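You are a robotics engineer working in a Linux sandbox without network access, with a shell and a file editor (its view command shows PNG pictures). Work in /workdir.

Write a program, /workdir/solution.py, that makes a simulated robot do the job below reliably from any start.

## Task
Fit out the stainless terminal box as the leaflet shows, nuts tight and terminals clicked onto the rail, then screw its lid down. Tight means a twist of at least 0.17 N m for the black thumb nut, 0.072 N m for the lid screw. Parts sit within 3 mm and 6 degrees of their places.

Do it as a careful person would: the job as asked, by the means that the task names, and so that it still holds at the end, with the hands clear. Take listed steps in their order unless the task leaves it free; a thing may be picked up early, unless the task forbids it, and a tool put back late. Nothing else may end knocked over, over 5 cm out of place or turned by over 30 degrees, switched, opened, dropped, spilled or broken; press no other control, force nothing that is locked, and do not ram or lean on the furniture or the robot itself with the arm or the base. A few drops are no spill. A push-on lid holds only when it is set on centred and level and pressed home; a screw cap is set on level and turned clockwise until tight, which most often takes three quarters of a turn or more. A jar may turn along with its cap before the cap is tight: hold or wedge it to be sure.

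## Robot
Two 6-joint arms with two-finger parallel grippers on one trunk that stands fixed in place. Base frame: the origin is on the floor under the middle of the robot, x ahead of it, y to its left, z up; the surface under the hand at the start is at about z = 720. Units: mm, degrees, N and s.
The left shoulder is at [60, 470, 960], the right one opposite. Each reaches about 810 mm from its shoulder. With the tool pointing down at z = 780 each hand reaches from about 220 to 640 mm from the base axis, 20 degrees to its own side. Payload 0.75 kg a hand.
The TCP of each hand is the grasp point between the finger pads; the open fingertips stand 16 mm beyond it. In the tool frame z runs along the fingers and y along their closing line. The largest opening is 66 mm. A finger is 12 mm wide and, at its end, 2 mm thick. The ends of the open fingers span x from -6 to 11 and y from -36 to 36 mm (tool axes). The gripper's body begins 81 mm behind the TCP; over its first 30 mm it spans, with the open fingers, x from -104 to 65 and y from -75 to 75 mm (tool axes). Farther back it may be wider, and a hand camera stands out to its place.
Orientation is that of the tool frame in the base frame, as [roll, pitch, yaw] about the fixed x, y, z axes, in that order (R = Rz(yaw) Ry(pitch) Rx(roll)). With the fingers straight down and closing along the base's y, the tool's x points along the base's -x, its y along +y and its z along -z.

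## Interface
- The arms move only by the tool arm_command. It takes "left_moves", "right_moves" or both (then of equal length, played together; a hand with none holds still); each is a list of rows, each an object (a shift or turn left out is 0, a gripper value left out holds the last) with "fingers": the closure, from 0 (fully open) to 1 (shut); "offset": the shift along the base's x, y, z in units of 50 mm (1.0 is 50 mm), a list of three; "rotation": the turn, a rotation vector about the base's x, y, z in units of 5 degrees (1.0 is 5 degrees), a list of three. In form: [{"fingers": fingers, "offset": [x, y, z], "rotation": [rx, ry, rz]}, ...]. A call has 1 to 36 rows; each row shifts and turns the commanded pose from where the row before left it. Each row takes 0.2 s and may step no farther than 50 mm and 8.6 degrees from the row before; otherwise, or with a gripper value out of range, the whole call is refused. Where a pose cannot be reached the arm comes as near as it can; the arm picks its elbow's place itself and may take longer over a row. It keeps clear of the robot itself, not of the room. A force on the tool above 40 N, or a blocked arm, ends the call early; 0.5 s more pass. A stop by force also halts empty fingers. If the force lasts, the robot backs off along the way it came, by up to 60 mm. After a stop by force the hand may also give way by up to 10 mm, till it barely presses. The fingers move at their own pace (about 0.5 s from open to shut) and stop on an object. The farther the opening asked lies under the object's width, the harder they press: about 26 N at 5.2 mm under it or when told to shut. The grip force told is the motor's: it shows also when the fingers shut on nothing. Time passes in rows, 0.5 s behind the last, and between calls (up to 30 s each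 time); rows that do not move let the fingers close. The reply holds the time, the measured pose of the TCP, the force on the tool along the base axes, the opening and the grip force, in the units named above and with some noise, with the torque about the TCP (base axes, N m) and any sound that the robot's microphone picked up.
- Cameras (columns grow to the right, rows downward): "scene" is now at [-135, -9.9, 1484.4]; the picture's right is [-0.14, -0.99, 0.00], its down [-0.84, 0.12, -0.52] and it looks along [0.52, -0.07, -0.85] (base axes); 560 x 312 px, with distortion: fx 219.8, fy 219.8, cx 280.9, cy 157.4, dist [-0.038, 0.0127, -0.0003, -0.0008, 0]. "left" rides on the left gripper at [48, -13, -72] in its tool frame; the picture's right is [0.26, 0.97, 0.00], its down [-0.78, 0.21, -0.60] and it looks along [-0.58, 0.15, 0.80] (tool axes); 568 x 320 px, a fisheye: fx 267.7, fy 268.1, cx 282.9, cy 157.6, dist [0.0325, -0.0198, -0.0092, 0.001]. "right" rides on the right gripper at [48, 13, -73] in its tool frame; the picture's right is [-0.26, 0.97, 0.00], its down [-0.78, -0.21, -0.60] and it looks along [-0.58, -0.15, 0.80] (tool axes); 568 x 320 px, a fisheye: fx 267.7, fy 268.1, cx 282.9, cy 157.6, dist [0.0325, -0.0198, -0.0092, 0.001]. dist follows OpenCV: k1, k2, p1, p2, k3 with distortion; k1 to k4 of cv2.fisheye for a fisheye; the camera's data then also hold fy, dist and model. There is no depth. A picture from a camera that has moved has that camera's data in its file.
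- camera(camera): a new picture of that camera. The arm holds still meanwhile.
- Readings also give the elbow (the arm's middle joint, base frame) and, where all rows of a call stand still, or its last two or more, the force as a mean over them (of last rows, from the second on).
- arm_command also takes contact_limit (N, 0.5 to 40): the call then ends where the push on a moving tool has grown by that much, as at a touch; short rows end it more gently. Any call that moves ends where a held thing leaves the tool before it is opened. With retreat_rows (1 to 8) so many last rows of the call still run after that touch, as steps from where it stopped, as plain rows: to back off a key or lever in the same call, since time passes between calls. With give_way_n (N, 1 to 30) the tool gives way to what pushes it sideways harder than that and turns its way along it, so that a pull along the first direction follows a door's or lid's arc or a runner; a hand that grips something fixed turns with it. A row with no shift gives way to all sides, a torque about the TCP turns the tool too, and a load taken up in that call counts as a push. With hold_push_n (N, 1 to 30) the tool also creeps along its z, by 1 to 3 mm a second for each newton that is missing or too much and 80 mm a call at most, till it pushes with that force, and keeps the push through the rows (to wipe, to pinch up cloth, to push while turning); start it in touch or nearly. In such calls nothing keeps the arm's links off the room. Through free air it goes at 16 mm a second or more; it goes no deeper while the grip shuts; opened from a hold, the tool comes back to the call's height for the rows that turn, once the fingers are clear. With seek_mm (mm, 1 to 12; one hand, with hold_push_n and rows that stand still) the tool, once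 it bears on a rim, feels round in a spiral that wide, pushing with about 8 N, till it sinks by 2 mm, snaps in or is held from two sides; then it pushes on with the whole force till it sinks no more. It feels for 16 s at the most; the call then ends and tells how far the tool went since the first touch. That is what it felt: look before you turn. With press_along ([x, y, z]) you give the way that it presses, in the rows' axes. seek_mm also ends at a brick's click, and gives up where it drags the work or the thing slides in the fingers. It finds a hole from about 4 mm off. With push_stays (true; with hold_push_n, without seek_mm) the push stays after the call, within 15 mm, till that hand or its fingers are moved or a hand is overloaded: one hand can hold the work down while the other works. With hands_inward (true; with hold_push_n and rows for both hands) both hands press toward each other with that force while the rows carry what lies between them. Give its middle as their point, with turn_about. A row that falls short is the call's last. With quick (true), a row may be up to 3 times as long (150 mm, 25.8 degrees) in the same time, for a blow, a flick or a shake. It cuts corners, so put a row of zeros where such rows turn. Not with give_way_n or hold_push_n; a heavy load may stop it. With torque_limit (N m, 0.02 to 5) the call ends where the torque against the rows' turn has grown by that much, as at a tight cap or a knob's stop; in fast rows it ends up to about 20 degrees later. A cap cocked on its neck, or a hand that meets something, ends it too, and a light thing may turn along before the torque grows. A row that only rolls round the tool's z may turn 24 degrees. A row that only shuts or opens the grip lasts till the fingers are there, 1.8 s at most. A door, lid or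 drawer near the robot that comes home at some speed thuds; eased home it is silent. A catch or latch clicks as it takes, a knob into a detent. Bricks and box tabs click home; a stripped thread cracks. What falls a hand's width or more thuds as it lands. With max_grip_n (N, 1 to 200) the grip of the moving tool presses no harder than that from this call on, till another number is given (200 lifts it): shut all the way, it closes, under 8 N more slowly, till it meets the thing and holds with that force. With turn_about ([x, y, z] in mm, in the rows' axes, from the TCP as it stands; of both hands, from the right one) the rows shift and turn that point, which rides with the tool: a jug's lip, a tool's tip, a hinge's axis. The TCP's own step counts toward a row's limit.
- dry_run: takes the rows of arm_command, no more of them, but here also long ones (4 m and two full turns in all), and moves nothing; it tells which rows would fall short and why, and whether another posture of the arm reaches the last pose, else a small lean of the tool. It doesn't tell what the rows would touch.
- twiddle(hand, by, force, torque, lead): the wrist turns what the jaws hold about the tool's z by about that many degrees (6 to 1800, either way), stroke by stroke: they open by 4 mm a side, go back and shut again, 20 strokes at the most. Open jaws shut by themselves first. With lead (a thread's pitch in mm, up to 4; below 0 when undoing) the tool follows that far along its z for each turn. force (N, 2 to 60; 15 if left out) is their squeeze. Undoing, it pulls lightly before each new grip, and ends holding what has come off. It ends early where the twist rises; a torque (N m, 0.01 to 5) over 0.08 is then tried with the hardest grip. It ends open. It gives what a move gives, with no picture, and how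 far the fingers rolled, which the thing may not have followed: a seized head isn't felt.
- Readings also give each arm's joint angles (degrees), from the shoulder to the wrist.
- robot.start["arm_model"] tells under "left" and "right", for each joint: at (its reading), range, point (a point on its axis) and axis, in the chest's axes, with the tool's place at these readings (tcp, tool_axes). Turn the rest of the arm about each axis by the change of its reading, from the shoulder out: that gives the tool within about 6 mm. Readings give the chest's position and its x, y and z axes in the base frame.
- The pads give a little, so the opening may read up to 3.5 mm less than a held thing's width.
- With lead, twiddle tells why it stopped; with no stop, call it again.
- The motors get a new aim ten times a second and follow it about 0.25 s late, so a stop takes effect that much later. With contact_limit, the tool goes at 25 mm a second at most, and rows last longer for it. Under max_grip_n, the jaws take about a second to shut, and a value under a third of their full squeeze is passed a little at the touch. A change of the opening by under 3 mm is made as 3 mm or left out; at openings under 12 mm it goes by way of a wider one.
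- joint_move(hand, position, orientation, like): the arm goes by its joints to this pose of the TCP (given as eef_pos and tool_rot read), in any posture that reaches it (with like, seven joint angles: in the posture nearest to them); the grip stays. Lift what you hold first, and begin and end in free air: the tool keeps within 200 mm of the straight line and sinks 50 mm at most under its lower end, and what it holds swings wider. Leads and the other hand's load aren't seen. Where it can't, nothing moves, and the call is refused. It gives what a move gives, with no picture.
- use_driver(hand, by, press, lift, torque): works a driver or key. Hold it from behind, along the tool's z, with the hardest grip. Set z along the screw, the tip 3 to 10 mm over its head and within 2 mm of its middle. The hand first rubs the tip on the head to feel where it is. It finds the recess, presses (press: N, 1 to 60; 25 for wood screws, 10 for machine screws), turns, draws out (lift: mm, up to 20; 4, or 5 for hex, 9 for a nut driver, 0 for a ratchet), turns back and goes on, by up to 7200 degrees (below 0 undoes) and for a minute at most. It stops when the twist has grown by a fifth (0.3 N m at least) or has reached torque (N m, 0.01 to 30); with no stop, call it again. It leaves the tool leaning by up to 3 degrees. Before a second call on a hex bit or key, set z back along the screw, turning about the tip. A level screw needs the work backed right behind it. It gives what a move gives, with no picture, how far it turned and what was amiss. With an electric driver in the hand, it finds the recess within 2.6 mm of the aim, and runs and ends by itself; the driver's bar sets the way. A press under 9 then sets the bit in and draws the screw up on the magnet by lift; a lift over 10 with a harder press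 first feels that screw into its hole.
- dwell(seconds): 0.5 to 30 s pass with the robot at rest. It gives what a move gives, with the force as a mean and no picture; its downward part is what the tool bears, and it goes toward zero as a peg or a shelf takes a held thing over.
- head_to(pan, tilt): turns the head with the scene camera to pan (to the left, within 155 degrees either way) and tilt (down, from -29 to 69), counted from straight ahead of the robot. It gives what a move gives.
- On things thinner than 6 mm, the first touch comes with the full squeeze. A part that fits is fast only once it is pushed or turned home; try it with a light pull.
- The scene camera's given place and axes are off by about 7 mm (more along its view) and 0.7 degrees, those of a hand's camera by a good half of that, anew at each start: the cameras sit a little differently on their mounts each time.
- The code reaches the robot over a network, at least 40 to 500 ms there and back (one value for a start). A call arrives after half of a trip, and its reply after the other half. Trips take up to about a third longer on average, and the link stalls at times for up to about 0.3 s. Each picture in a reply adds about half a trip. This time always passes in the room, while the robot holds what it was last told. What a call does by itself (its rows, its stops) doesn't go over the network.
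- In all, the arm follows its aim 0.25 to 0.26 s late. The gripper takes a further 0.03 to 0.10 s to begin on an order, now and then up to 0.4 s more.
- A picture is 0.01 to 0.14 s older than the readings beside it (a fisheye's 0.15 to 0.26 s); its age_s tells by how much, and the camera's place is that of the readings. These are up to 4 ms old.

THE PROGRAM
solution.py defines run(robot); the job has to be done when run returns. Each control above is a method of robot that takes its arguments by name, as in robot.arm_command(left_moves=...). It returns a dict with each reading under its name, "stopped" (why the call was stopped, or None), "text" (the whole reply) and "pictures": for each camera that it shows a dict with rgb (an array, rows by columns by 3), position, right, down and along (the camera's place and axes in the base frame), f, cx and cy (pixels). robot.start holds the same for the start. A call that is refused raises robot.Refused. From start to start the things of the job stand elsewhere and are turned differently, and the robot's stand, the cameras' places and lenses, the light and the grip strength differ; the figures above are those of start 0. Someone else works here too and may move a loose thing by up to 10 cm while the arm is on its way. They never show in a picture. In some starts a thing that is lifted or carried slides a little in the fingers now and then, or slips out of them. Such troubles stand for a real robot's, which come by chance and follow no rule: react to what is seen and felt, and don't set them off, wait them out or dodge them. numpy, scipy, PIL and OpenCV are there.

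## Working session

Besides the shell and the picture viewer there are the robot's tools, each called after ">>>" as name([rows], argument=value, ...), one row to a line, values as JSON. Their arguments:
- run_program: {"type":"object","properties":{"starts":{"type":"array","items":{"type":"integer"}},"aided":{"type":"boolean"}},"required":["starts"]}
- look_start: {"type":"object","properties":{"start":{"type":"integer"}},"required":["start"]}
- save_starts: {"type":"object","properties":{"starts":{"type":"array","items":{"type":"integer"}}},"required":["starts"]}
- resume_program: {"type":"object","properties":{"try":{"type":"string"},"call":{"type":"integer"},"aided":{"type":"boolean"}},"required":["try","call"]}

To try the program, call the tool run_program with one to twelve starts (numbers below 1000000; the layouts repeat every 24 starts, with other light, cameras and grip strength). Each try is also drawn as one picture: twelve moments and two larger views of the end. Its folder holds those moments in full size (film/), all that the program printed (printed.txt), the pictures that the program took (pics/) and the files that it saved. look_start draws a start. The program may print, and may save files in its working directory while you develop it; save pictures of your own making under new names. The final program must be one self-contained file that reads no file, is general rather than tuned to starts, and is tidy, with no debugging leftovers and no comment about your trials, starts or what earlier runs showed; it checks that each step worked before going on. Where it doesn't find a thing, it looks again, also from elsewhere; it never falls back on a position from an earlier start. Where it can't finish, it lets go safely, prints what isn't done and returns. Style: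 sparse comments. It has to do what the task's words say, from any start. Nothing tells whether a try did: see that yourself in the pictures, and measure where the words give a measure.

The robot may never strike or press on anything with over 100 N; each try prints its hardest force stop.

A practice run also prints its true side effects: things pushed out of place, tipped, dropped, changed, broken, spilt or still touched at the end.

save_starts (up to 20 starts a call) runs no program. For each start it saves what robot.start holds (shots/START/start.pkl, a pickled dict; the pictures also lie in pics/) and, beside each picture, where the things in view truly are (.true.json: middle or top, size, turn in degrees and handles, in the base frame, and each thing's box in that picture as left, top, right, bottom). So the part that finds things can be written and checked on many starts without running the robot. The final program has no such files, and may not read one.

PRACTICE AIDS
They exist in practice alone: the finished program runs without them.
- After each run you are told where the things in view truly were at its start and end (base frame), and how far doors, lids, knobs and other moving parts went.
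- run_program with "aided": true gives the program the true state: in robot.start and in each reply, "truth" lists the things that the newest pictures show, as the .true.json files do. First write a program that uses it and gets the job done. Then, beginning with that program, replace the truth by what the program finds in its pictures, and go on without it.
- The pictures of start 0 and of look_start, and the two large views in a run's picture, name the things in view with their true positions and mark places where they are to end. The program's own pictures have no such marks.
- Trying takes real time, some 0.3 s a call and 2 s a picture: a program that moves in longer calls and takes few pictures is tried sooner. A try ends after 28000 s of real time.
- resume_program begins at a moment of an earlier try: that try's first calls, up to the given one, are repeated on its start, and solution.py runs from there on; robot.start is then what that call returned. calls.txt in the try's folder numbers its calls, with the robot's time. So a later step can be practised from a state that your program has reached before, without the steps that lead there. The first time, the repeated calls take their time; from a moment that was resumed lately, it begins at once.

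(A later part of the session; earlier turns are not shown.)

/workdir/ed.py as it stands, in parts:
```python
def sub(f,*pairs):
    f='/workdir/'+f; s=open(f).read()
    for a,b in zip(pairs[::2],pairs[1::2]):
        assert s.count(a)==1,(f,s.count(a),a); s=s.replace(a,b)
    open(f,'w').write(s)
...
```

```bash
cd /workdir && sed -n 30,60p src/c_parts.py && sed -n 112,155p src/c_parts.py && cat src/i_hand.py
```

```text
    grasps = grip((x, y, 0), EY, width, cost, leans=range(-55, 60, 5))
    for g in grasps:
        slope = g.tool[2, 0]
        g.tool[:] = g.tool @ shift(x=np.sign(slope) * np.interp(abs(slope), (0.2, 0.5, 0.7), (0, 3.8, 5.5)))
        g.tool[2, 3] += floor + 5 * abs(slope) - apply(g.tool, TIP)[2]
    return grasps


class Kind:
    def __init__(self, name, model, rests=((0, 0, 0),), twins=HALF_TURN[:1], grips=(), mass=0.01, spot=None, margin=0, clarity=1.0):
        self.name, self.model, self.twins, self.mass = name, model, twins, mass
        self.spot, self.margin, self.clarity = spot, margin, clarity
        self.rests = [self.resting(turn(r)) for r in rests]
        self.grasps = sum(grips, [])

    def resting(self, R):
        middle = R @ self.model.middle
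        return pose((-middle[0], -middle[1], -(self.model.corners @ R[2]).min()), R)

    def nearest_rest(self, T):
        """The pose into which the part settles on the table from about T."""
        up = max(((rest @ twin)[2, :3] for rest in self.rests for twin in self.twins), key=lambda u: u @ T[2, :3])
        tilt = np.cross(T[:3, :3] @ up, EZ)
        R = turn(unit(tilt) * np.degrees(np.arccos(min(1, up @ T[2, :3])))) @ T[:3, :3]
        return shift(*apply(T, self.model.middle)[:2], TABLE) @ self.resting(R)


TIP = np.array([3.85, 0.0, 15.3])
BENCH = (-520, 600, -265, 290)
STUDS = [(-78, 0), (78, 0)]
LID_HOLES = [(-108, 63), (108, -63), (108, 63), (-108, -63)]
LID = Kind(
    "lid",
    Model([block(-124, 124, -79, 79, 0, 10.5), block(-23, 23, -7.5, 7.5, 16, 35.6)],
          [decal(circle(x, y, 2.7), 10.5) for x, y in LID_HOLES] + [decal(rect(a * 35, a * 95.5, -52.2, 52.2), 10.5) for a in SIGNS], 4),
    twins=HALF_TURN, mass=0.3, clarity=0.85,
    grips=[grip((0, 0, 21), EY, 15, leans=range(-50, 55, 5)), grip((0, 0, 22), EX, 46, 1, leans=range(-50, 55, 5))])
TERMINAL = Kind(
    "terminal",
    Model([prism([(-24, 5), (24, 5), (24, 25), (16, 33), (-16, 33), (-24, 25)], -6, 6, "yzx")]
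          + [block(-6, 6, a * 24, a * 18.1, 0, 5) for a in SIGNS], step=1.5),
    rests=[(0, 90, 0), (0, 0, 0), (0, 180, 0), (90, 0, 0)], twins=HALF_TURN,
    grips=[grip((0, 0, 14), EY, 48, depths=(0, 2.5)),
           grip((0, 0, 19), EZ, 28, 1, (2.5,), False), grip((0, 0, 19), EX, 12, 1, (3,), False, range(0, 360, 30))])
NUT = Kind(
    "thumb nut", Model([cylinder(0, 0, 12, 16, 28, n=24), cylinder(0, 0, 7, 0, 16)], [decal(circle(0, 0, 3.2), 28)], 1.5),
    rests=[(0, 0, 0), (0, 90, 0), (0, 180, 0)], twins=ANY_TURN,
    grips=[grip((0, 0, 22), EY, 24, depths=(3,)), grip((0, 0, 24), EY, 24, 8)])
ENTRY = Kind(
    "cable entry",
    Model([block(-19, 19, -9, 0, 0, 23.6), block(-14.5, 14.5, 0, 4, 0, 33.6), block(-19, 19, 4, 13, 0, 33.6),
           cylinder(0, 12, 8, -14, -9, "xzy", n=12)], step=1.5),
    rests=[(0, 0, 0), (-90, 0, 0), (0, 90, 0), (0, -90, 0), (0, 180, 0)],
    grips=[grip((0, -0.5, 14), EY, 27, depths=(2,)),
           grip((0, 6, 16), EX, 38, 1, (2,), False)])
SCREW = Kind(
    "lid screw", Model([cylinder(0, 0, 4, 0, 4, n=12), cylinder(0, 0, 2, -17.5, 0, n=8)], step=1),
    rests=[(0, 83.5, 0)], twins=ANY_TURN, mass=0.002, clarity=0.7,
    grips=[grip((0, 0, 2), EY, 8, depths=(d,), leans=range(0, 360, 5), aside=a) for a, d in ((-2.4, 2.8), (0, 3.3), (2.4, 2.8))])
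SCREW_HEAD = Model(SCREW.model.solids[:1])


def hoe(half, offsets, slants):
    """Stances of a long part that is slanted to pull along x with its end, and what each costs."""
    return [(shift(x=-5) @ spin(z=yaw) @ shift(-8 / np.tan(np.radians(slant)), y) @ spin(y=-slant) @ shift(x=half) @ twin, 5 * abs(y / offsets[-1]) + abs(yaw) / 10)
            for y in offsets for yaw in (-24, -12, 0, 12, 24) for slant in slants for twin in HALF_TURN]


STEEP = [a * lean for a in SIGNS for lean in range(25, 60, 5)]
BROOMS = {TERMINAL: (TERMINAL.grasps + grip((0, 14, 19), EZ, 28, 0, (2,), False) + grip((0, 17, 15), EX, 12, 0, (2,), False),
                     [(shift(x=-11) @ twin @ TERMINAL.rests[3], 0) for twin in HALF_TURN]),
          PLATE: (sum((grip((x, BAR, 9), EY, 12, abs(x) / 10, leans=STEEP) for x in (-25, 0, 25)), []), hoe(94, np.linspace(-42, 42, 9), (22, 32, 42))),
          RAIL: (sum((grip((x, 0, 8), EY, 35, abs(x) / 20, leans=STEEP) for x in (-70, -40, 40, 70)), []), hoe(92, (-6, -3, 0, 3, 6), (30, 40, 50, 60)))}
NUT_TURNING = low_grip(0, 0, 22, 24) + low_grip(3, 0, 24, 24, 2) + low_grip(-3, 0, 24, 24, 2)
SCREW_TURNING = low_grip(0, 0, 0.8, 8)


# ---------------------------------------------------------------- looking round, taking and setting down

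class Handler(Bench):
    """Moves the hands over the bench."""

    def __init__(self, robot):
        super().__init__(robot)
        self.random = np.random.default_rng(0)
        self.lenses = {a: View(robot.start["pictures"][a.side], a.camera, [(finger_model(66.0), a.tool)]) for a in self.arms}
        self.open_area = {a: ~grow(view.blind, 9) & view.inside(view.grid, 16) for a, view in self.lenses.items()}

    def terrain(self, *but):
        return Terrain([t for t in self.known() if t not in but and all(t is not a.held for a in self.arms)], self.box)

    def go(self, arm, q, rest=2):
        """Takes an arm to a posture in free air, with the other one parked."""
        self.park(arm)
        arm.follow(route(self.terrain(), arm, q), rest, learn=True)
        if not arm.anchored:
            arm.anchor()

    def park(self, but=None):
        for arm in self.arms:
            if arm is not but and np.abs(arm.q - arm.home).max() > 8:
                arm.follow(route(self.terrain(), arm, arm.home), learn=True)

    def begin(self):
        """Parks the arms and finds the box, first with the head, then with each hand."""
        for arm in self.arms:
            arm.follow(list(eased(arm.q, arm.q - (0, 9, 0, 0, 0, 0))) + list(eased(arm.q - (0, 9, 0, 0, 0, 0), arm.home)), 1)
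            arm.anchor()
        for pan, tilt, widen in ((0, 52, 1), (-10, 58, 1.3), (10, 46, 1.6), (0, 60, 2)):
            self.robot.head_to(pan=pan, tilt=tilt)
            self.overview(self.robot.camera(camera="scene")["pictures"]["scene"], widen)
            if all(t.parent for t in self.fixtures):
                break
        else:
            raise Trouble("the box and its neighbours are not to be seen")
        for arm in self.arms[::-1]:
            self.calibrate(arm)

    def calibrate(self, arm):
        """Views the box from several sides, which tells how the arm's readings are off."""
        points, views, saved = apply(self.box.pose(), BOX.model.corners[:48:2]), [], None
        for _ in range(8):
            if arm.sightings >= 3:
                return
            _, q, _ = self.vantage([arm], points, 380 if arm.sightings else 430, [v.q for v in views], 0 if arm.sightings else 275, False)
            self.go(arm, q)
            saved = saved or self.belief.save()
            views.append(self.snap(arm))
            fits = self.agreement(views, saved)
            if not all(fits):
                order = max((views[i:] + views[:i] for i in range(len(views))), key=lambda order: sum(self.agreement(order, saved)))
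                fits = self.agreement(order, saved)
            arm.sightings = np.count_nonzero(fits)
            arm.moved(views[-1].q)
        if arm.sightings < 3:
            self.belief.restore(saved)
            arm.moved(views[-1].q)
            arm.sightings = 0
            raise Trouble(f"the {arm.side} camera does not make out the box")

    def agreement(self, views, saved):
        """How well the box fits in each view, taken in turn from a saved belief."""
        self.belief.restore(saved)
        fits = []
        for view in views:
            view.arm.moved(view.q)
            self.check_fingers(view)
            fits.append(track(view, self.box, BOX.model, self.screens(view, self.box), 0.47, budget=60000, keep=8) or 0)
        return fits

    def vantage(self, arms, points, reach, taken=(), height=0, occlusion=True):
        """An arm and posture from which the camera sees many of the points, and which ones."""
        terrain, n, options = self.terrain(), 2500, []
        for arm in arms:
            R = downward(*self.random.uniform((-180, -14, -30), (180, 14, 50), (n, 3)).T)
            mark = arm.camera.local[:3, 3] + np.outer(self.random.uniform(0.6, 0.9, n) * reach, (-0.33, 0, 0.94))
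            T = tools_at(points[self.random.integers(len(points), size=n)], R, mark)
            q = arm.solve(T)
            q = q[within_range(q) & (T[:, 2, 3] > TABLE + height)]
            q = q[strain(q) < 1.5]
            q = q[terrain.free(arm, q, 66, Terrain.WIDE)[0]][:400]
            eyes, lens = arm.poses(q) @ arm.camera.local, self.lenses[arm]
            Q = (points - eyes[:, None, :3, 3]) @ eyes[:, :3, :3]
            U = np.clip(lens.pixels(Q), 0, lens.size - 1).astype(int)
            far = np.linalg.norm(Q, axis=2)
            seen = self.open_area[arm][U[..., 1], U[..., 0]] & (far < reach) & (eyes[:, None, 2, 3] - points[:, 2] > 0.55 * far)
            worth = 1 / (1 + (np.abs(q - arm.q) * (2, 2, 2, 1, 1, 1)).max(1, initial=0) / 300)
            for old in taken:
                worth *= np.minimum(0.2 + np.abs(q - old).max(1, initial=0) / 70, 1)
            for i in np.argsort(-worth * seen.sum(1))[:10]:
                for model, I in [(TRUNK, np.eye(4))] + [(t.model, inv(t.pose())) for t in self.fixtures] if occlusion else ():
                    seen[i] &= model.entry(apply(I, eyes[i, :3, 3]), (points - eyes[i, :3, 3]) @ I[:3, :3].T) > 0.99
                options.append((worth[i] * seen[i].sum(), arm, q[i], seen[i]))
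        if not options:
            raise Trouble("no place to look from")
        return max(options, key=lambda o: o[0])[1:]

    def search(self, done, reach, near=None):
        """Looks over the bench, or round a place on it, until done() holds."""
        points = bench_top(self.box.pose(), 24, 8)
        points = points[(points[:, 0] > 180) & (self.terrain().above(points, 0) > -2)] + (0, 0, 3)
        weight = apply(inv(self.box.pose()), points)[:, 0] > -290
        points = points[weight if near is None else np.linalg.norm(points[:, :2] - near[:2], axis=1) < 140]
        for _ in range(30):
            if done() or len(points) < 3:
                break
            arm, q, seen = self.vantage(self.arms, points, reach)
            if seen.sum() < 3:
                break
            arm.opening = 66
            self.go(arm, q)
            self.look(arm, find=True)
            points = points[~seen]
        return done()

    def peer(self, place, radius, done, first=()):
        """Looks at one place on the bench from a few sides, until done() holds."""
        points, taken = np.c_[circle(*place[:2], radius, 8), np.full(8, TABLE + 4)], []
        while len(taken) < 3 and not done():
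            arm, q, seen = self.vantage(self.arms, points, 240 + 1.5 * radius + 30 * len(taken), taken)
            taken.append(q)
            if seen.any():
                arm.opening = 66
                self.go(arm, q)
                self.look(arm, first, find=True)
        self.hints = [h for h in self.hints if np.linalg.norm(h[1][:2] - place[:2]) > radius + 20]
        return done()

    def hover(self, terrain, arm, T, distance):
        """A posture short of a tool pose from which the way to it is straight and free."""
        for slant in (1, 0.5, 0):
            away = unit(EZ * (1 - slant) - slant * T[:3, 2])
            path = arm.solve(np.array([pose(away * d) @ T for d in np.linspace(8, distance, 6)]))
            if within_range(path, 4).all() and terrain.passable(arm, path, Terrain.TIGHT):
                return path[-1]
        return ladder(arm, arm.solve(T))[2]

    def pick(self, thing, move):
        """Takes a part; False where it turns out to lie otherwise than was planned for."""
        arm, grasp, terrain = move.arm, move.grasp, self.terrain(thing)
        planned = thing.pose() @ move.twin @ grasp.approach
        arm.opening = grasp.opening
        q = self.hover(terrain, arm, planned, 50)
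        arm.opening = 66 if terrain.free(arm, q[None], 66, Terrain.ROOMY)[0][0] else grasp.opening
        thing.failures += 1
        self.go(arm, q)
        self.look(arm, [thing], find=True)
        if thing.parent is None:
            return False
        thing.local = thing.local @ min(thing.kind.twins, key=lambda t: np.linalg.norm(gap(thing.pose() @ t @ grasp.approach, planned)))
        T = thing.pose() @ grasp.approach
        off = np.abs(gap(T, planned)).max()
        if off > 15 or off > 3 and not np.isfinite(self.terrain(thing).rate(arm, T, grasp.opening, roll=0.7)):
            return False
        arm.jaws(grasp.opening)
        way = arm.pose()[:3, 3] - T[:3, 3]
        arm.line(pose(way * 0.35) @ T, learn=True)
        arm.settle(pose(way * 0.35) @ T, 1.5, 2.5, 2, tries=3)
        if thing.kind is SCREW:
            self.straddle(arm, thing, grasp)
        else:
            arm.line(T, 8)
            arm.settle(T, 1.3, 1.3, 2, learn=False)
        before = inv(grasp.tool) @ grasp.approach @ thing.within(arm.tool)
        arm.jaws(0)
        if not grasp.width - (5 if grasp.square else 25) < arm.width < grasp.width + 3 or arm.width < 1:
            if arm.width > 2 and thing.model.radius > 40:
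                T = self.pull_free(arm, thing, T)
            arm.jaws(min(66, grasp.opening + 4))
            arm.line(pose(way) @ T)
            thing.forget()
            self.look(arm, find=True)
            raise Trouble(f"the fingers missed the {thing}")
        self.take(arm, thing, grasp, before)
        arm.line(shift(z=12) @ arm.pose())
        thing.failures -= 1
        return True

    def pull_free(self, arm, thing, T):
        """Draws a long part that is caught askew away from what it may be propped on; tells the tool's new pose."""
        terrain, here = self.terrain(thing), thing.pose()
        outward = unit((thing.middle() - self.box.middle()) * (1, 1, 0))
        ways = [turn((0, 0, a)) @ outward * length for length in (90, 60) for a in (0, 15, -15, 30, -30, 50, -50, 70, -70)]
        for way in ways if not terrain.vacant(thing.kind, here[None], 3)[0] else ():
            path = arm.solve(np.array([pose(way * f + 6 * EZ) @ T for f in np.linspace(0.1, 1, 12)]))
            if terrain.vacant(thing.kind, (pose(way) @ here)[None], 0)[0] and within_range(path, 4).all() and terrain.passable(arm, path, Terrain.TIGHT):
                arm.follow(path, 1)
                thing.local = pose(way) @ thing.local
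                return pose(way) @ T
        return T

    def straddle(self, arm, screw, grasp):
        """Sets the fingertips on the table on both sides of a screw's head."""
        arm.line(shift(z=4) @ screw.pose() @ grasp.approach, 8)
        self.glance(arm, screw)
        T = screw.pose() @ grasp.approach
        arm.settle(shift(z=2) @ T, 0.7, 1.5, 2, learn=False)
        arm.follow([arm.toward(T, TIP, np.array([0.5, 0.5, 1, 2, 2, 2]))], 1, push=-(0.7 if grasp.square else 1.2) * EZ)
        self.glance(arm, screw)

    def glance(self, arm, thing):
        view = self.snap(arm)
        track(view, thing, thing.model, self.screens(view, thing), 0.4)

    def take(self, arm, thing, grasp, before):
        """The fingers have centred and squared the part along their closing line."""
        thing.attach(arm.tool, spread(0.5, 10, 0.5, 10, 1.5, 10))
        thing.local = before
        if grasp.square:
            thing.pin(inv(grasp.tool), 1e3, 0.4, 1e3, 1.5, 1e3, 1.0)
        arm.held, arm.grasp, arm.load, arm.holding_width = thing, grasp, thing.kind.mass, arm.width
        thing.handled = True

    def gauge(self, arm):
        """Views a held screw against the bare mat, since it may have tilted in the fingers."""
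        screw, terrain, n = arm.held, self.terrain(), 3000
        spots = bench_top(self.box.pose(), 15, 50)
        spots = spots[terrain.above(spots, 4) > -2]
        eye = arm.camera.local[:3, 3]
        mark = eye + np.outer(self.random.uniform(150, 240, n), unit(TIP - eye))
        q = arm.solve(tools_at(spots[self.random.integers(len(spots), size=n)], downward(*self.random.uniform((-180, -12, -5), (180, 12, 40), (n, 3)).T), mark))
        q = q[within_range(q)]
        q = q[terrain.free(arm, q, arm.width, Terrain.WIDE)[0]]
        if not len(q):
            raise Trouble(f"no place to view the {screw}")
        self.go(arm, q[(np.abs(q - arm.q).max(1) + 20 * strain(q)).argmin()])
        screw.reset(arm.tool, inv(arm.grasp.tool), spread(0.3, 1.5))
        local, unexplained = held_screw(self.snap(arm), screw, self.random)
        if unexplained > 30:
            raise Trouble(f"the {screw} lies badly in the fingers")
        screw.local = local

    def recheck(self, arm, *others):
        """Finds how the held part lies in the fingers now, since it may have slid."""
        thing = arm.held
        if arm.width < arm.holding_width - 3 and arm.width < 0.5 * arm.grasp.width:
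            raise Trouble(f"the {thing} has left the fingers")
        for slide, twist in (1.0, 2.5), (4, 10):
            thing.loosen(spread(slide, 0.1, slide, twist / 3, twist, twist / 6))
            if self.look(arm, [*others, thing]).get(thing, thing.kind is SCREW):
                return True
        return False

    def let_go(self, arm, parent, opening):
        thing = arm.held
        thing.attach(parent, spread(0, 0))
        arm.held, arm.load = None, 0.0
        arm.jaws(opening)

    def back_off(self, arm, thing, distance=50):
        arm.line(arm.poses(self.hover(self.terrain(thing), arm, arm.pose(), distance)), rest=1)

    def set_down(self, arm, place):
        """Leaves the held part on the table."""
        thing, terrain = arm.held, self.terrain()

        def tool():
            for local in (thing.local, inv(arm.grasp.tool)):
                T = place @ inv(local)
                T[2, 3] += TABLE - apply(T @ thing.local, thing.model.corners)[:, 2].min()
                if np.isfinite(terrain.rate(arm, shift(z=1) @ T, arm.grasp.opening)):
                    break
            return T

        for _ in range(3):
            self.go(arm, arm.solve(shift(z=30) @ tool()))
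            sure = self.recheck(arm) and thing.kind is not SCREW
            self.discover(self.view)
            terrain = self.terrain()
            if terrain.vacant(thing.kind, place[None], 0)[0]:
                break
            place = free_stage(terrain, arm, thing)
        else:
            raise Trouble(f"no room for the {thing}")
        T = tool()
        arm.line(shift(z=5) @ T)
        arm.settle(shift(z=5) @ T, 3, 3, 2, tries=2, learn=False)
        for _ in range(3):
            arm.line(shift(z=-2) @ T)
            if arm.pose()[2, 3] < T[2, 3] + 1:
                break
        self.let_go(arm, self.world, arm.grasp.opening)
        thing.loosen(spread(2, 2, 20, 30, 30, 4 if arm.grasp.square else 15))
        thing.pin(thing.kind.nearest_rest(thing.local), 1e3, 1e3, 0.15, 0.2, 0.2, 1e3)
        self.back_off(arm, thing)
        if not sure:
            thing.forget()
        self.look(arm, [thing], find=True)

    def locate(self, choices, count=1):
        """Makes sure that the places of so many of these parts are known."""
        def found():
            return sum(t.parent is not None for t in choices) >= count

        radius = choices[0].model.radius
        for near, reach in [(t.last_seen, 330) for t in choices if t.parent is None and t.last_seen is not None][:2] + [(None, 380), (None, 280)]:
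            if found() or any(self.peer(place, radius, found) for place in self.suspects(choices[0])[:3]) or self.search(found, reach, near):
                return
        if not any(self.peer(place, radius, found) for place in self.suspects(choices[0])):
            raise Trouble(f"no {choices[0]} is to be seen")

    def account(self):
        """Looks once for each larger part that has gone missing, so that nothing is set down on it."""
        for thing in self.parts:
            if thing.parent is None and thing.kind is not SCREW and not thing.sought:
                thing.sought = True
                with suppress(Trouble):
                    self.locate([thing])

    def fetch(self, choices, ends, grasps=None):
        """Gets one of some like parts into a hand that can bring it to one of the endings, which ends(terrain) rates."""
        for _ in range(14):
            self.account()
            self.locate(choices)
            terrains = {t: self.terrain(t) for t in choices if t.parent is not None}
            moves = {t: plan(terrain, self.arms, t, ends(terrain), grasps) for t, terrain in terrains.items()}
            thing = min(moves, key=lambda t: min(moves[t].cost, 500) - 50 * t.handled + 30 * t.failures)
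            move = moves[thing]
            if not np.isfinite(move.cost):
                self.free_up(thing, ends, grasps)
            elif self.pick(thing, move):
                if move.final:
                    return move
                self.set_down(move.arm, move.place)
        raise Trouble(f"no good grasp on the {thing}")

    def free_up(self, thing, ends, grasps):
        """Moves a part that cannot be taken to its goal as it lies, or one that is in its way."""
        terrain = self.terrain(thing)
        thing.failures += 1
        if self.make_room(thing, ends, grasps):
            return
        if np.isfinite(graspable(terrain, self.arms, thing.kind, thing.pose())):
            raise self.review(thing, "cannot be brought to its place")
        move = min((plan_skew(terrain, self.arms, thing, self.random) for _ in range(3 * (thing.kind.mass < 0.05))), key=lambda m: m.cost, default=None)
        if move and np.isfinite(move.cost):
            if self.pick(thing, move):
                self.set_down(move.arm, move.place)
        elif thing.kind in (NUT, SCREW):
            self.sweep(thing, terrain)
        else:
            self.drag(thing)
        thing.failures = 0

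    def review(self, thing, complaint):
        """Looks anew at a part that seems beyond help, and at the small ones beside it, which may have been mistaken."""
        place, inward = thing.middle(), inv(thing.pose())
        for other in self.parts:
            if other is thing or other.parent is self.world and other.model.radius < 40 and thing.model.depth(apply(inward, other.middle()[None]))[0] < 40:
                other.forget()
        self.peer(place, thing.model.radius + 15, lambda: thing.parent is not None)
        return Trouble(f"the {thing} {complaint}")

    def make_room(self, thing, ends, grasps):
        others = [t for t in self.parts if t.parent is self.world and t is not thing and t.kind is not SCREW]
        for other in sorted(others, key=lambda t: np.linalg.norm(t.middle() - thing.middle()))[:5]:
            terrain = self.terrain(thing, other)
            move = plan(terrain, self.arms, thing, ends(terrain), grasps)
            if np.isfinite(move.cost) and self.put_aside(other, [thing.pose()] + [move.place] * (not move.final), thing.model.radius):
                return True
        return False

    def put_aside(self, thing, poses, radius):
        """Carries a part away from some places, if it can."""
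        terrain = self.terrain(thing)
        stages = terrain.stages(thing.kind, 30, 40)
        for T in poses:
            stages = stages[np.linalg.norm(stages[:, :3, 3] - T[:3, 3], axis=1) > (radius + thing.model.radius) / 2 + 70]
        move = plan(terrain, self.arms, thing, endings(terrain, self.arms, thing.kind, stages)) if len(stages) else None
        if move is None or not np.isfinite(move.cost):
            return False
        if self.pick(thing, move):
            self.set_down(move.arm, stages[move.place] if move.final else move.place)
        return True

    def sweep(self, thing, later):
        """Pushes a small part out of a tight place with another part, or clears the way for that."""
        middle, kinds = thing.middle(), {t.kind for t in self.parts if t.kind in BROOMS and not t.fitted}
        loose = [t for t in self.parts if t.parent is self.world and t is not thing and t.kind is not SCREW]

        def best(*but):
            plans = [(plan_sweeps(self.terrain(thing, *but, *[t for t in (self.plate, self.rail) if t.kind is k]), later, self.arms, thing, k), k) for k in kinds]
            return min((p for p in plans if p[0]), key=lambda p: p[0][0][2].min() + 3 * (p[1] is not PLATE), default=([], None))

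        sweeps, kind = best()
        if not sweeps:
            sweeps, _ = best(*loose)
            line = middle + np.outer(np.linspace(0, 1.3, 8), sweeps[0][1] if sweeps else 0 * EZ)
            apart = {t: t.model.depth(apply(inv(t.pose()), line)).min() for t in loose}
            if not any(self.put_aside(t, [pose(p) for p in line], 120) for t in sorted(loose, key=apart.get) if apart[t] < 120):
                raise self.review(thing, "cannot be swept out")
            return
        brooms = [t for t in self.parts if t.kind is kind and not t.fitted]
        move = self.fetch([t for t in brooms if t.parent] or brooms, lambda _: np.array([s[2] for s in sweeps]), BROOMS[kind][0])
        arm, (start, way, _) = move.arm, sweeps[move.place]
        self.go(arm, arm.solve(pose(35 * (EZ + unit(way))) @ start @ inv(arm.held.local)))
        self.recheck(arm, thing)
        if thing.parent and np.linalg.norm(thing.middle() - middle) < 10:
            T = pose(thing.middle() - middle) @ start @ inv(arm.held.local)
            T[2, 3] += TABLE - 0.5 - apply(T @ arm.held.local, arm.held.model.corners)[:, 2].min()
            arm.line(shift(z=32) @ T)
            self.slide(arm, T, way, 1.0, 0.0)
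            thing.local = pose(way) @ thing.local
            thing.forget()
            self.lift_clear(arm)
            self.recheck(arm)
        self.set_down(arm, free_stage(self.terrain(), arm, arm.held))

    def slide(self, arm, T, way, press, sink):
        """Comes down to a tool pose and goes along the table from there, pressing down and aiming so much deeper."""
        arm.line(shift(z=4) @ T, learn=True)
        arm.settle(shift(z=4) @ T, 2, 2, 3, tries=2, learn=False)
        path = arm.solve(np.array([pose(way * f - sink * EZ) @ T for f in np.r_[0, 0, 0, np.linspace(0, 1, 14 + int(np.linalg.norm(way) / 20))]]))
        arm.follow(path, 2, push=press * (np.outer(np.arange(len(path)) > 3, unit(way) / 2) - EZ))
        arm.follow([arm.q], 1)

    def drag(self, thing):
        terrain, middle = self.terrain(thing), thing.middle()
        cost, arm, T, opening, way = plan_drag(terrain, self.arms, thing, self.random)
        if not np.isfinite(cost):
            raise self.review(thing, "is out of reach")
        arm.jaws(opening)
        self.go(arm, self.hover(terrain, arm, T, 35))
        self.look(arm, [thing])
        if thing.parent is None or np.linalg.norm(thing.middle() - middle) > 12:
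            return
        T = pose(thing.middle() - middle) @ T
        if opening:
            self.tow(arm, T, way)
        else:
            # a folded arm is stiff and would press too hard
            self.slide(arm, T, way, 6.0, np.clip(np.linalg.norm((T[:3, 3] - arm.shoulder)[:2]) / 100 - 2.5, 0.5, 3.5))
        thing.local = pose(way) @ thing.local
        self.back_off(arm, thing)
        thing.forget()

    def tow(self, arm, T, way):
        opening, above = arm.opening, nudge(T, 0.4 * gap(arm.pose(), T))
        arm.line(above, learn=True)
        arm.settle(above, 1.5, 2.5, 2, tries=3)
        arm.line(T, 8)
        arm.jaws(0)
        arm.line(pose(way + 2 * EZ) @ T, 7)
        arm.jaws(opening)

    def lift_clear(self, arm):
        arm.follow(climb(ladder(arm, arm.q)[:3]), 1)
        arm.anchor()

    def recover(self):
        """After trouble: brings the hands into free air and empties them."""
        for arm in self.arms:
            thing = arm.held
            if thing is None and arm.width < 60 and arm.opening < 3:
                arm.jaws(min(66, arm.width + 8))
            if not self.terrain().passable(arm, [arm.q], Terrain.WIDE) or not arm.anchored:
                self.lift_clear(arm)
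            if thing is None:
                continue
            arm.jaws(0)
            if arm.width < max(0.5 * arm.grasp.width, arm.holding_width - 8):
                thing.forget()
                arm.held, arm.load = None, 0.0
                arm.jaws(66)
            else:
                self.set_down(arm, free_stage(self.terrain(), arm, thing))
```

```bash
cd /workdir && cat src/g_scene.py && sed -n 255,357p src/f_see.py; cat mkself.py; nproc
```

```text
# ---------------------------------------------------------------- the bench and all that is on it

class Bench:
    """What is known of the work: keeps the things' poses up with the pictures."""

    def __init__(self, robot):
        self.robot, self.belief = robot, Belief()
        self.world = Frame(self.belief)
        self.arms = [Arm(robot, self.belief, self.world, side) for side in ("right", "left")]

        def make(kind, colour, count=1):
            return [Thing(self.belief, kind, colour) for _ in range(count)]

        (self.box,), (self.leaflet,) = make(BOX, "steel"), make(LEAFLET, "pale")
        (self.plate,), (self.rail,), (self.lid,) = make(PLATE, "orange"), make(RAIL, "steel"), make(LID, "steel")
        (self.strip,), (self.stand,) = make(STRIP, "pale"), make(STAND, "pale")
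        self.terminals = [Thing(self.belief, TERMINAL, colour) for colour in ROW]
        self.nuts, self.entries, self.screws = make(NUT, "black", 2), make(ENTRY, "black", 2), make(SCREW, "steel", 7)
        self.fixtures = [self.box, self.leaflet, self.stand, self.strip]
        self.parts = [self.plate, self.lid, self.rail] + self.terminals + self.entries + self.nuts + self.screws
        self.things = self.fixtures + self.parts
        self.hints = []

    def known(self):
        return [t for t in self.things if t.parent is not None]

    def screens(self, view, thing):
        return view.screens + [(t.model, t) for t in self.known() if t is not thing and view.faces(t)]

    def snap(self, arm):
        view = View(arm.picture(), arm.camera, [(finger_model(round(arm.width, 1)), arm.tool)])
        view.q, view.arm = arm.q, arm
        return view

    def look(self, arm, first=(), find=False):
        """Takes a picture with a hand's camera; tells for each thing in sight whether it was where expected."""
        return self.study(self.snap(arm), first, find)

    def check_fingers(self, view):
        fingers, tool = view.screens[0]
        if view.arm.held is None and view.arm.width > 25:
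            track(view, tool, fingers, [], 0.6)

    def study(self, view, first, find):
        self.view = view
        self.check_fingers(view)
        things = [t for t in self.known() if t is not self.leaflet and view.faces(t) and view.distance(t.middle()) < 420 + t.model.radius
                  and not (t.kind is NUT and t.fitted or t.kind is SCREW and t.parent is not self.world)]
        seen = {}
        for thing in sorted(things, key=lambda t: (first.index(t) if t in first else len(first), view.distance(t.middle()) / t.model.radius))[:None if find else 8]:
            seen[thing] = self.follow(view, thing, thing in first and find)
        if find or any(t.parent is None for t in seen):
            self.discover(view)
        return seen

    def follow(self, view, thing, closely):
        """Tracks a thing; a loose one that does not look as it should is forgotten."""
        screens = self.screens(view, thing)
        if thing in (self.strip, self.stand):
            thing.loosen(spread(0.7, 0.7, 0.2, 0, 0, 0.3))
        if thing.parent is not self.world or thing in self.fixtures:
            return track(view, thing, thing.model, screens, 0.36 if thing.colour in ("steel", "black") else 0.55)
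        for slack, least in ((0.1, 0.55), (5, 0.45))[closely:]:
            doubt = spread(slack, slack, 0, 0, 0, min(12, 40 * slack / thing.model.radius))
            thing.loosen(doubt)
            quality = track(view, thing, thing.model, screens, least, keep=5)
            if quality:
                break
            thing.loosen(-doubt)
        clarity = thing.kind.clarity
        if (quality or 0) < 0.8 * clarity:
            likeness = self.likeness(view, thing)
            if closely and quality is False or likeness is not None and likeness + (quality or 0.45 * clarity) < 1.33 * clarity:
                thing.forget()
                return False
        if quality:
            self.inspect(view, thing)
        return quality

    def hidden(self, view, but=None):
        masks = [view.silhouette(t.model, t.pose()) for t in self.known() if t is not but and view.faces(t)]
        return view.blind | grow(sum(masks, np.zeros(view.blind.shape)) > 0, 2)

    def likeness(self, view, thing):
        """How well the thing's colour fills its silhouette and no more; None where much of it is hidden."""
        shape, shown = view.silhouette(thing.model, thing.pose()) > 0.5, ~self.hidden(view, thing)
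        if (shape & shown).sum() < max(25, 0.6 * shape.sum()) or not view.inside(view.project(thing.middle())):
            return None
        evidence, rim = view.evidence(thing.colour) * shown, grow(shape, int(2 + np.sqrt(shape.sum()) / 9)) & ~shape
        return evidence[shape].sum() / ((shape & shown).sum() + evidence[rim].sum()) + 0.15 * (thing.colour == "steel")

    def shade(self, view, thing):
        """Notes how light a pale terminal is that lies flat; the lightest of them is the white one."""
        shape = ~grow(view.silhouette(thing.model, thing.pose()) < 0.5, 1) & ~view.blind
        light = np.percentile(view.tones[0][..., 2][shape], 65) if shape.any() else 0.0
        if light > 0.05 and abs(thing.pose()[2, 0]) > 0.9:
            thing.shades.append(light)
        pale = [t for t in self.terminals if t.colour in PALE and not t.fitted]
        white = max(pale, key=lambda t: np.percentile(t.shades, 75) if t.shades else 0.42 + 0.02 * (t.colour == "white"))
        for t in pale:
            t.colour = PALE[t is white]

    def inspect(self, view, thing):
        """Gathers what the outline does not tell: grey or white, and which end is which."""
        if thing.colour in PALE:
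            self.shade(view, thing)
        if thing.kind.spot:
            point, channel = thing.kind.spot
            U = view.project(apply(thing.pose(), [point, apply(spin(z=180), point)]))
            if view.inside(U).all() and not view.blind[tuple(U.round().astype(int).T[::-1])].any():
                here, there = (cv2.getRectSubPix(view.tones[0][..., channel].copy(), (3, 3), tuple(u)).min() for u in U)
                thing.votes += (there - here) * 300 / view.distance(thing.middle())
                if thing.votes < 0:
                    thing.local, thing.votes = thing.local @ spin(z=180), -thing.votes

    def off_bench(self, view):
        """The pixels outside the mat's outline, and those that show the robot's trunk."""
        mat = np.zeros(view.blind.shape, np.uint8)
        if view.tones[1].any():
            cv2.fillConvexPoly(mat, cv2.convexHull(cv2.findNonZero(view.tones[1].astype(np.uint8))), 1)
        rays = view.rays(view.grid[::4, ::4])
        trunk = np.isfinite(TRUNK.entry(view.eye.pose()[:3, 3], rays.reshape(-1, 3))).reshape(rays.shape[:2])
        return (mat == 0) | (cv2.resize(trunk.astype(np.uint8), tuple(view.size)) > 0)

    def discover(self, view, among=None, reach=520):
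        """Looks for the things whose place is unknown."""
        beyond = self.off_bench(view)
        hidden = beyond | self.hidden(view)
        for colours in (["orange"], ["green"], ["blue"], ["red"], ["steel", "black", "grey", "white"]):
            evidence = {c: view.evidence(c) for c in colours}
            for _ in range(2):
                before, strange = hidden, []
                for centre, blob in blobs(evidence[colours[0]], hidden, 14):
                    missing = [t for t in among or self.parts if t.parent is None and t.colour in colours]
                    place = view.on_level(centre, TABLE + 5)
                    if missing and view.distance(place) < reach and (blob & ~hidden).sum() > 0.6 * blob.sum():
                        if self.name_blob(view, missing, evidence, hidden, centre, blob):
                            hidden = beyond | self.hidden(view)
                        elif (grow(blob, 1) & hidden).sum() < 0.3 * blob.sum():
                            strange.append((colours, place, blob.sum() * (view.distance(place) / view.f[0]) ** 2))
                if hidden is before:
                    break
            self.hints += strange

    def suspects(self, thing):
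        """Places where something like this thing showed without being made out, the likeliest first."""
        area = np.prod(np.sort(np.ptp(thing.model.corners, axis=0))[1:])
        places = np.array([p for colours, p, size in self.hints if thing.colour in colours and 0.12 * area < size < 2.5 * area]).reshape(-1, 3)
        for other in self.known():
            places = places[other.model.depth(apply(inv(other.pose()), places)) > 14]
        places, found = places[on_bench(self.box.pose(), places, -10)], []
        while len(places) and len(found) < 5:
            near = np.linalg.norm(places - places[:, None], axis=2) < 15 + thing.model.radius
            found.append(places[near[near.sum(1).argmax()]].mean(0))
            places = places[~near[near.sum(1).argmax()]]
        return found

    def name_blob(self, view, missing, evidence, hidden, centre, blob):
        light = np.percentile(view.tones[0][..., 2][blob], 60)
        scale = view.f[0] / view.distance(view.on_level(centre, TABLE))
        best = (0.0, None, None)
        for kind, colour in {t.kind: t.colour for t in missing}.items():
            size = blob.sum() / (kind.model.radius * scale) ** 2
            if size < 0.12 or size > 7 or (light > -0.05 if colour == "black" else light < -0.55 and colour in PALE):
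                continue
            if kind is SCREW and (grow(blob, 1) & hidden).sum() > 0.08 * blob.sum():
                continue
            seeds = [centre]
            if size > 2.6 and kind.model.radius < 40 or not blob[tuple(centre.round().astype(int)[::-1])]:
                seeds.append(np.array(cv2.minMaxLoc(cv2.distanceTransform(blob.astype(np.uint8), cv2.DIST_L2, 3))[3], float))
            for seed in seeds:
                score, T = recognise(view, kind, evidence[colour], hidden, seed, blob.sum())
                best = max(best, (score + 0.25 * (1 - kind.clarity), T, kind), key=lambda b: b[0])
        score, T, kind = best
        if score < 0.72:
            return False
        place = apply(T, kind.model.middle)
        self.settle(view, min((t for t in missing if t.kind is kind), key=lambda t: 130 if t.last_seen is None else np.linalg.norm(t.last_seen - place)), T)
        return True

    def settle(self, view, thing, T):
        """Enters a thing that rests on the table about at T."""
        thing.reset(view.eye, inv(view.eye.pose()) @ T, spread(0, 0))
        thing.attach(self.world, spread(4, 4, 20, 5, 5, 5))
        thing.pin(thing.local, 1e3, 1e3, 0.15, 0.2, 0.2, 1e3)
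        if track(view, thing, thing.model, self.screens(view, thing), 0.4, search=thing.model.radius > 40) or thing.colour in PALE:
            self.inspect(view, thing)

    def overview(self, picture, widen=1.0):
        """Finds the large things in a picture from the head: the box, its neighbours, then the loose ones."""
        view = View(picture, Frame(self.belief, self.world, camera_pose(picture), spread(5, 0.6)))
        blank = View({**picture, "rgb": cv2.morphologyEx(view.rgb, cv2.MORPH_CLOSE, np.ones((13, 13), np.uint8))}, view.eye)
        areas = [(self.box, (480, 0), -90, (55, 60, 3)), (self.leaflet, (220, 0), 0, (28, 45, 6)),
                 (self.strip, (80, -265), -90, (10, 10, 2)), (self.stand, (0, -385), 0, (10, 10, 2))]
        for thing, place, yaw, size in areas:
            if thing.parent is None and (thing is self.box or self.box.parent):
                x, y = np.add(place, 0 if thing is self.box else self.box.pose()[:2, 3])
                a, b, c = np.multiply(size, widen)
                thing.reset(self.world, shift(x, y, TABLE) @ spin(z=yaw), spread(a, b, 0.1, 0.05, 0.05, c))
                if not track(blank if thing is self.leaflet else view, thing, thing.model, self.screens(view, thing), 0.35, budget=40000):
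                    thing.forget()
                elif thing in (self.strip, self.stand):
                    thing.loosen(spread(6, 6, 0, 0, 0, 2))
        self.discover(view, self.parts[:3], 2000)
        return view
    far = np.linalg.norm(sight)
    noise = spread(0.05 + 0.0007 * far, 0.05 + 0.06 * far / model.radius)
    noise[:3, :3] += 0.003 ** 2 * np.outer(sight, sight)
    frame.belief.observe(H, np.linalg.solve(np.eye(6) + fit.information @ noise, fit.information), fit.z)
    return fit.quality


# ---------------------------------------------------------------- finding a part by its colour and outline

class Patch:
    """The evidence for one colour round a place in a picture."""

    def __init__(self, view, evidence, hidden, centre, half):
        self.view, self.size, self.corner = view, np.array([2 * half + 1] * 2), np.round(centre).astype(int) - half
        move = np.array([[1, 0, -self.corner[0]], [0, 1, -self.corner[1]]], np.float32)
        self.open = cv2.warpAffine((~hidden).astype(np.float32), move, tuple(self.size))
        self.evidence = cv2.warpAffine(evidence, move, tuple(self.size)) * self.open

    def match(self, model, T, slide=0):
        """How well the silhouette fits, at the best of small shifts, and that shift."""
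        shape = self.view.silhouette(model, T, self.corner + slide, self.size - 2 * slide, 3 if self.size[0] < 90 else 1)
        area = shape.sum() + 1e-6
        rim = grow(shape > 0.3, int(2 + np.sqrt(area) / 9)) - shape
        if slide:
            hit, spill, seen = (cv2.matchTemplate(a, b, cv2.TM_CCORR) for a, b in ((self.evidence, shape), (self.evidence, rim), (self.open, shape)))
        else:
            hit, spill, seen = (np.atleast_2d((a * b).sum()) for a, b in ((self.evidence, shape), (self.evidence, rim), (self.open, shape)))
        score = hit / (np.maximum(seen, 0.75 * area) + np.maximum(spill, 0) + 0.1 * (area - seen))
        at = np.unravel_index(score.argmax(), score.shape)
        return score[at], np.array(at[::-1]) - slide


def recognise(view, kind, evidence, hidden, centre, area, level=TABLE):
    """Score and pose of the resting part that best explains the blob at a pixel."""
    model = kind.model
    span = model.radius * view.f[0] / view.distance(view.on_level(centre, level + model.middle[2])) * (1.15 if view.fisheye else 1.4)
    slide = int(3 + 0.35 * span)
    patch = Patch(view, evidence, hidden, centre, int(1.15 * span) + slide + 3)
    tried = []
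    for n, rest in enumerate(kind.rests):
        z = level + apply(rest, model.middle)[2]
        place = view.on_level(centre, z)
        upright = abs(rest[2, 2]) > 0.99
        yaws = np.arange(0, 360 / len(kind.twins) if upright else 360, 12 if model.radius < 40 else 5)[:1 if upright and kind.twins is ANY_TURN else None]
        for yaw in yaws:
            T = shift(place[0], place[1], level) @ spin(z=yaw) @ rest
            if yaw == 0 and area < 0.3 * view.silhouette(model, T, patch.corner, patch.size).sum():
                break
            score, moved = patch.match(model, T, slide)
            tried.append((score - 0.04 * min(n, 1) - 0.03 * (rest[2, 2] < -0.9), shift(*view.on_level(centre + moved, z) - place) @ T))
            if yaw == 60 and max(t[0] for t in tried[-6:]) < 0.35 and kind.model.radius < 40:
                break
    best = (0.0, None)
    for score, T in sorted(tried, key=lambda t: -t[0])[:4]:
        points = edge_points(view, model, T, view.screens)
        if score > 0.45 and len(points[0]) >= 12:
            fit = Fit(view, T, points, spread(4, 4, 0.3, 0.3, 0.3, 8))
            better = patch.match(model, fit.pose)[0]
            total = (0.6 * max(better, score - 0.03) + 0.4 * fit.quality) - 0.03 * (abs(T[2, 2] - kind.rests[0][2, 2]) > 0.5) - 0.06 * (T[2, 2] < -0.9)
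            if fit.quality > 0.7 * kind.clarity:
                best = max(best, (total, fit.pose if better > score - 0.08 else T), key=lambda b: b[0])
    return best


def blobs(evidence, hidden, least):
    """Middle and area of each patch of evidence, the largest first."""
    mask = cv2.morphologyEx(((evidence > 0.5) & ~hidden).astype(np.uint8), cv2.MORPH_CLOSE, np.ones((3, 3), np.uint8))
    _, labels, stats, middles = cv2.connectedComponentsWithStats(mask)
    order = [i for i in np.argsort(-stats[:, 4]) if i and stats[i, 4] >= least]
    return [(middles[i], labels == i) for i in order[:25]]


def held_screw(view, screw, random):
    """Pose in the tool of a held screw that is seen against the mat, and the area (mm2) round it that this leaves unexplained."""
    fingers, tool = view.screens[0]
    start, hand = screw.local @ shift(z=2), tool.pose()
    hidden = grow(view.silhouette(fingers, hand) > 0.2, 1)
    patch = Patch(view, view.evidence("steel"), hidden, view.project(apply(hand @ start, 0 * EZ)), 62)
    pixel = (view.distance(screw.middle()) / view.f[0]) ** 2
    usual = np.array([1.3, 0.3, 1.3, 3.5, 5, 0.5])

    def local(x):
        return start @ pose(x[:3], turn(x[3:])) @ shift(z=-2)

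    def shape(x):
        return view.silhouette(screw.model, hand @ local(x), patch.corner, patch.size, 2)

    def misfit(x):
        return pixel * np.abs(shape(x) * patch.open - patch.evidence)

    mean, doubt = np.zeros(6), np.diag(2 * usual) ** 2
    for _ in range(8):
        draws = random.multivariate_normal(mean, doubt, 160)
        cost = np.array([misfit(x).sum() for x in draws]) / 0.6 + ((draws / usual) ** 2).sum(1) / 2
        best = draws[np.argsort(cost)[:24]]
        mean, doubt = best.mean(0), 1.5 * np.cov(best.T) + np.diag(0.05 * usual) ** 2
    return local(mean), misfit(mean)[grow(shape(mean) > 0.5, 8)].sum() + ((mean / usual) ** 2).sum() / 2


def resemblance(a, b, mask):
    """Correlation of two views within a mask, at the best of small shifts."""
    a, b = (smooth(view.rgb, 1.0).mean(2) for view in (a, b))
    return max(np.corrcoef(a[mask], np.roll(b, by, (0, 1))[mask])[0, 1] for by in product(range(-3, 4), repeat=2))
# builds a one-file solution.py: job.py with the logging harness round it
import re,sys
job=open('job.py').read()
dev=open('dev.py').read().replace('from data import *','from job import *')
h=open('harness.py').read().replace(",dev.compare(b,dev.truth(START%24))","")
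h=h.replace("open('/workdir/runs/'+state,'rb').read()","b''").replace("n=int(os.getcwd().split('start')[-1].split('_')[0]);","n=0;")
dev=re.sub(r"class Fake:.*?\nNAME=","NAME=",dev,flags=re.S)
out="import sys, types\n"
for name,src in (('job',job),('dev',dev),('harness',h)):
    out+=f"m = sys.modules[{name!r}] = types.ModuleType({name!r})\nexec(compile({src!r}, {name!r}, 'exec'), m.__dict__)\n"
out+=f"\ndef run(robot):\n    sys.modules['harness'].main(robot, lambda b, n: b.work(), limit={sys.argv[1]})\n"
open('solution.py','w').write(out)
2
```

```bash
cd /workdir && python - <<'E'
from ed import *
sub('src/c_parts.py',"rests=[(0, 0, 0), (-90, 0, 0), (0, 90, 0), (0, -90, 0), (0, 180, 0)],","rests=[(0, 0, 0), (-90, 0, 0), (0, 90, 0), (0, -90, 0), (0, 180, 0), (90, 0, 0)],")
E
sh build.sh; ls runs | tail -4; for d in runs/023*/*/ runs/024*/*/; do echo $d $(tail -1 $d/calls.txt | cut -c1-60) $(stat -c %y $d/calls.txt | cut -c12-19); done 2>/dev/null | head -30; ls -la --time-style=full-iso solution_02*.py; grep -n "#" job.py; head -20 job.py
```

```text
024_start128
024_start130
024_start132
024_start97
runs/023_start100/film/
runs/023_start100/ov/
runs/023_start100/pics/
runs/023_start103/film/
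runs/023_start103/ov/
runs/023_start103/pics/
runs/023_start105/film/
runs/023_start105/ov/
runs/023_start105/pics/
runs/023_start107/film/
runs/023_start107/ov/
runs/023_start107/pics/
runs/023_start108/film/
runs/023_start108/ov/
runs/023_start108/pics/
runs/023_start110/film/
runs/023_start110/ov/
runs/023_start110/pics/
runs/023_start113/film/
runs/023_start113/ov/
runs/023_start113/pics/
runs/023_start114/film/
runs/023_start114/ov/
runs/023_start114/pics/
runs/023_start116/film/
runs/023_start116/ov/
runs/023_start116/pics/
runs/023_start119/film/
runs/023_start119/ov/
runs/023_start119/pics/
-rw-r--r-- 1 agent agent 141601 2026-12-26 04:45:43.888092404 +0000 solution_023.py
16:# ---------------------------------------------------------------- poses
74:# ---------------------------------------------------------------- solids
188:# ---------------------------------------------------------------- arm kinematics, in the shoulder's frame
259:# ---------------------------------------------------------------- the parts, each in its own frame
414:# ---------------------------------------------------------------- where things are, and how surely
537:# ---------------------------------------------------------------- one arm
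774:# ---------------------------------------------------------------- pictures
904:# ---------------------------------------------------------------- fitting a part's edges
1033:# ---------------------------------------------------------------- finding a part by its colour and outline
1131:# ---------------------------------------------------------------- the bench and all that is on it
1338:# ---------------------------------------------------------------- room for the hand
1376:    # for tips, fingers and body: which widening, and how far above it
1524:# ---------------------------------------------------------------- which hand takes a part, how, and where to
1716:# ---------------------------------------------------------------- looking round, taking and setting down
2149:            # a folded arm is stiff and would press too hard
2187:# ---------------------------------------------------------------- fitting the parts
2344:        # fingers that lean over the neighbour would clamp it as well
from contextlib import suppress
from copy import copy
from functools import cached_property, lru_cache, partial
from itertools import product

import cv2
import numpy as np
from scipy import ndimage
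from scipy.spatial import ConvexHull
from scipy.spatial.transform import Rotation

TABLE = 720.0
EX, EY, EZ = np.eye(3)


# ---------------------------------------------------------------- poses

def unit(v):
    v = np.asarray(v, float)
    return v / np.maximum(np.linalg.norm(v, axis=-1, keepdims=True), 1e-12)
```

```bash
cd /workdir && python -m pyflakes job.py 2>&1 | head; timeout 60 python smoke.py 14 2>&1 | tail -12; grep -n "open(\|print(\|import " job.py
```

```text
python3.13: No module named pyflakes
  dragged mounting plate
'int' object is not subscriptable
'int' object is not subscriptable
'int' object is not subscriptable
'int' object is not subscriptable
'int' object is not subscriptable
'int' object is not subscriptable
'int' object is not subscriptable
'int' object is not subscriptable
Not done: thumb nut 1, thumb nut 2, terminal 1 (green), terminal 2 (grey), terminal 3 (grey), terminal 4 (grey), terminal 5 (blue), terminal 6 (blue), terminal 7 (red), terminal 8 (green), terminal 9 (white), cable entry 1, cable entry 2, the lid, lid screw 1, lid screw 2, lid screw 3, lid screw 4, tightening lid screw 1, tightening lid screw 2, tightening lid screw 3, tightening lid screw 4
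14 25.53356170654297
1:from contextlib import suppress
2:from copy import copy
3:from functools import cached_property, lru_cache, partial
4:from itertools import product
6:import cv2
7:import numpy as np
8:from scipy import ndimage
9:from scipy.spatial import ConvexHull
10:from scipy.spatial.transform import Rotation
2455:            print(f"A {thing} is turned in as far as the fingers can, but its twist was not felt.")
2514:                print(trouble)
2524:        print("Not done: " + ", ".join(name for name, _ in steps) if steps else "The box is fitted out and closed.")
```

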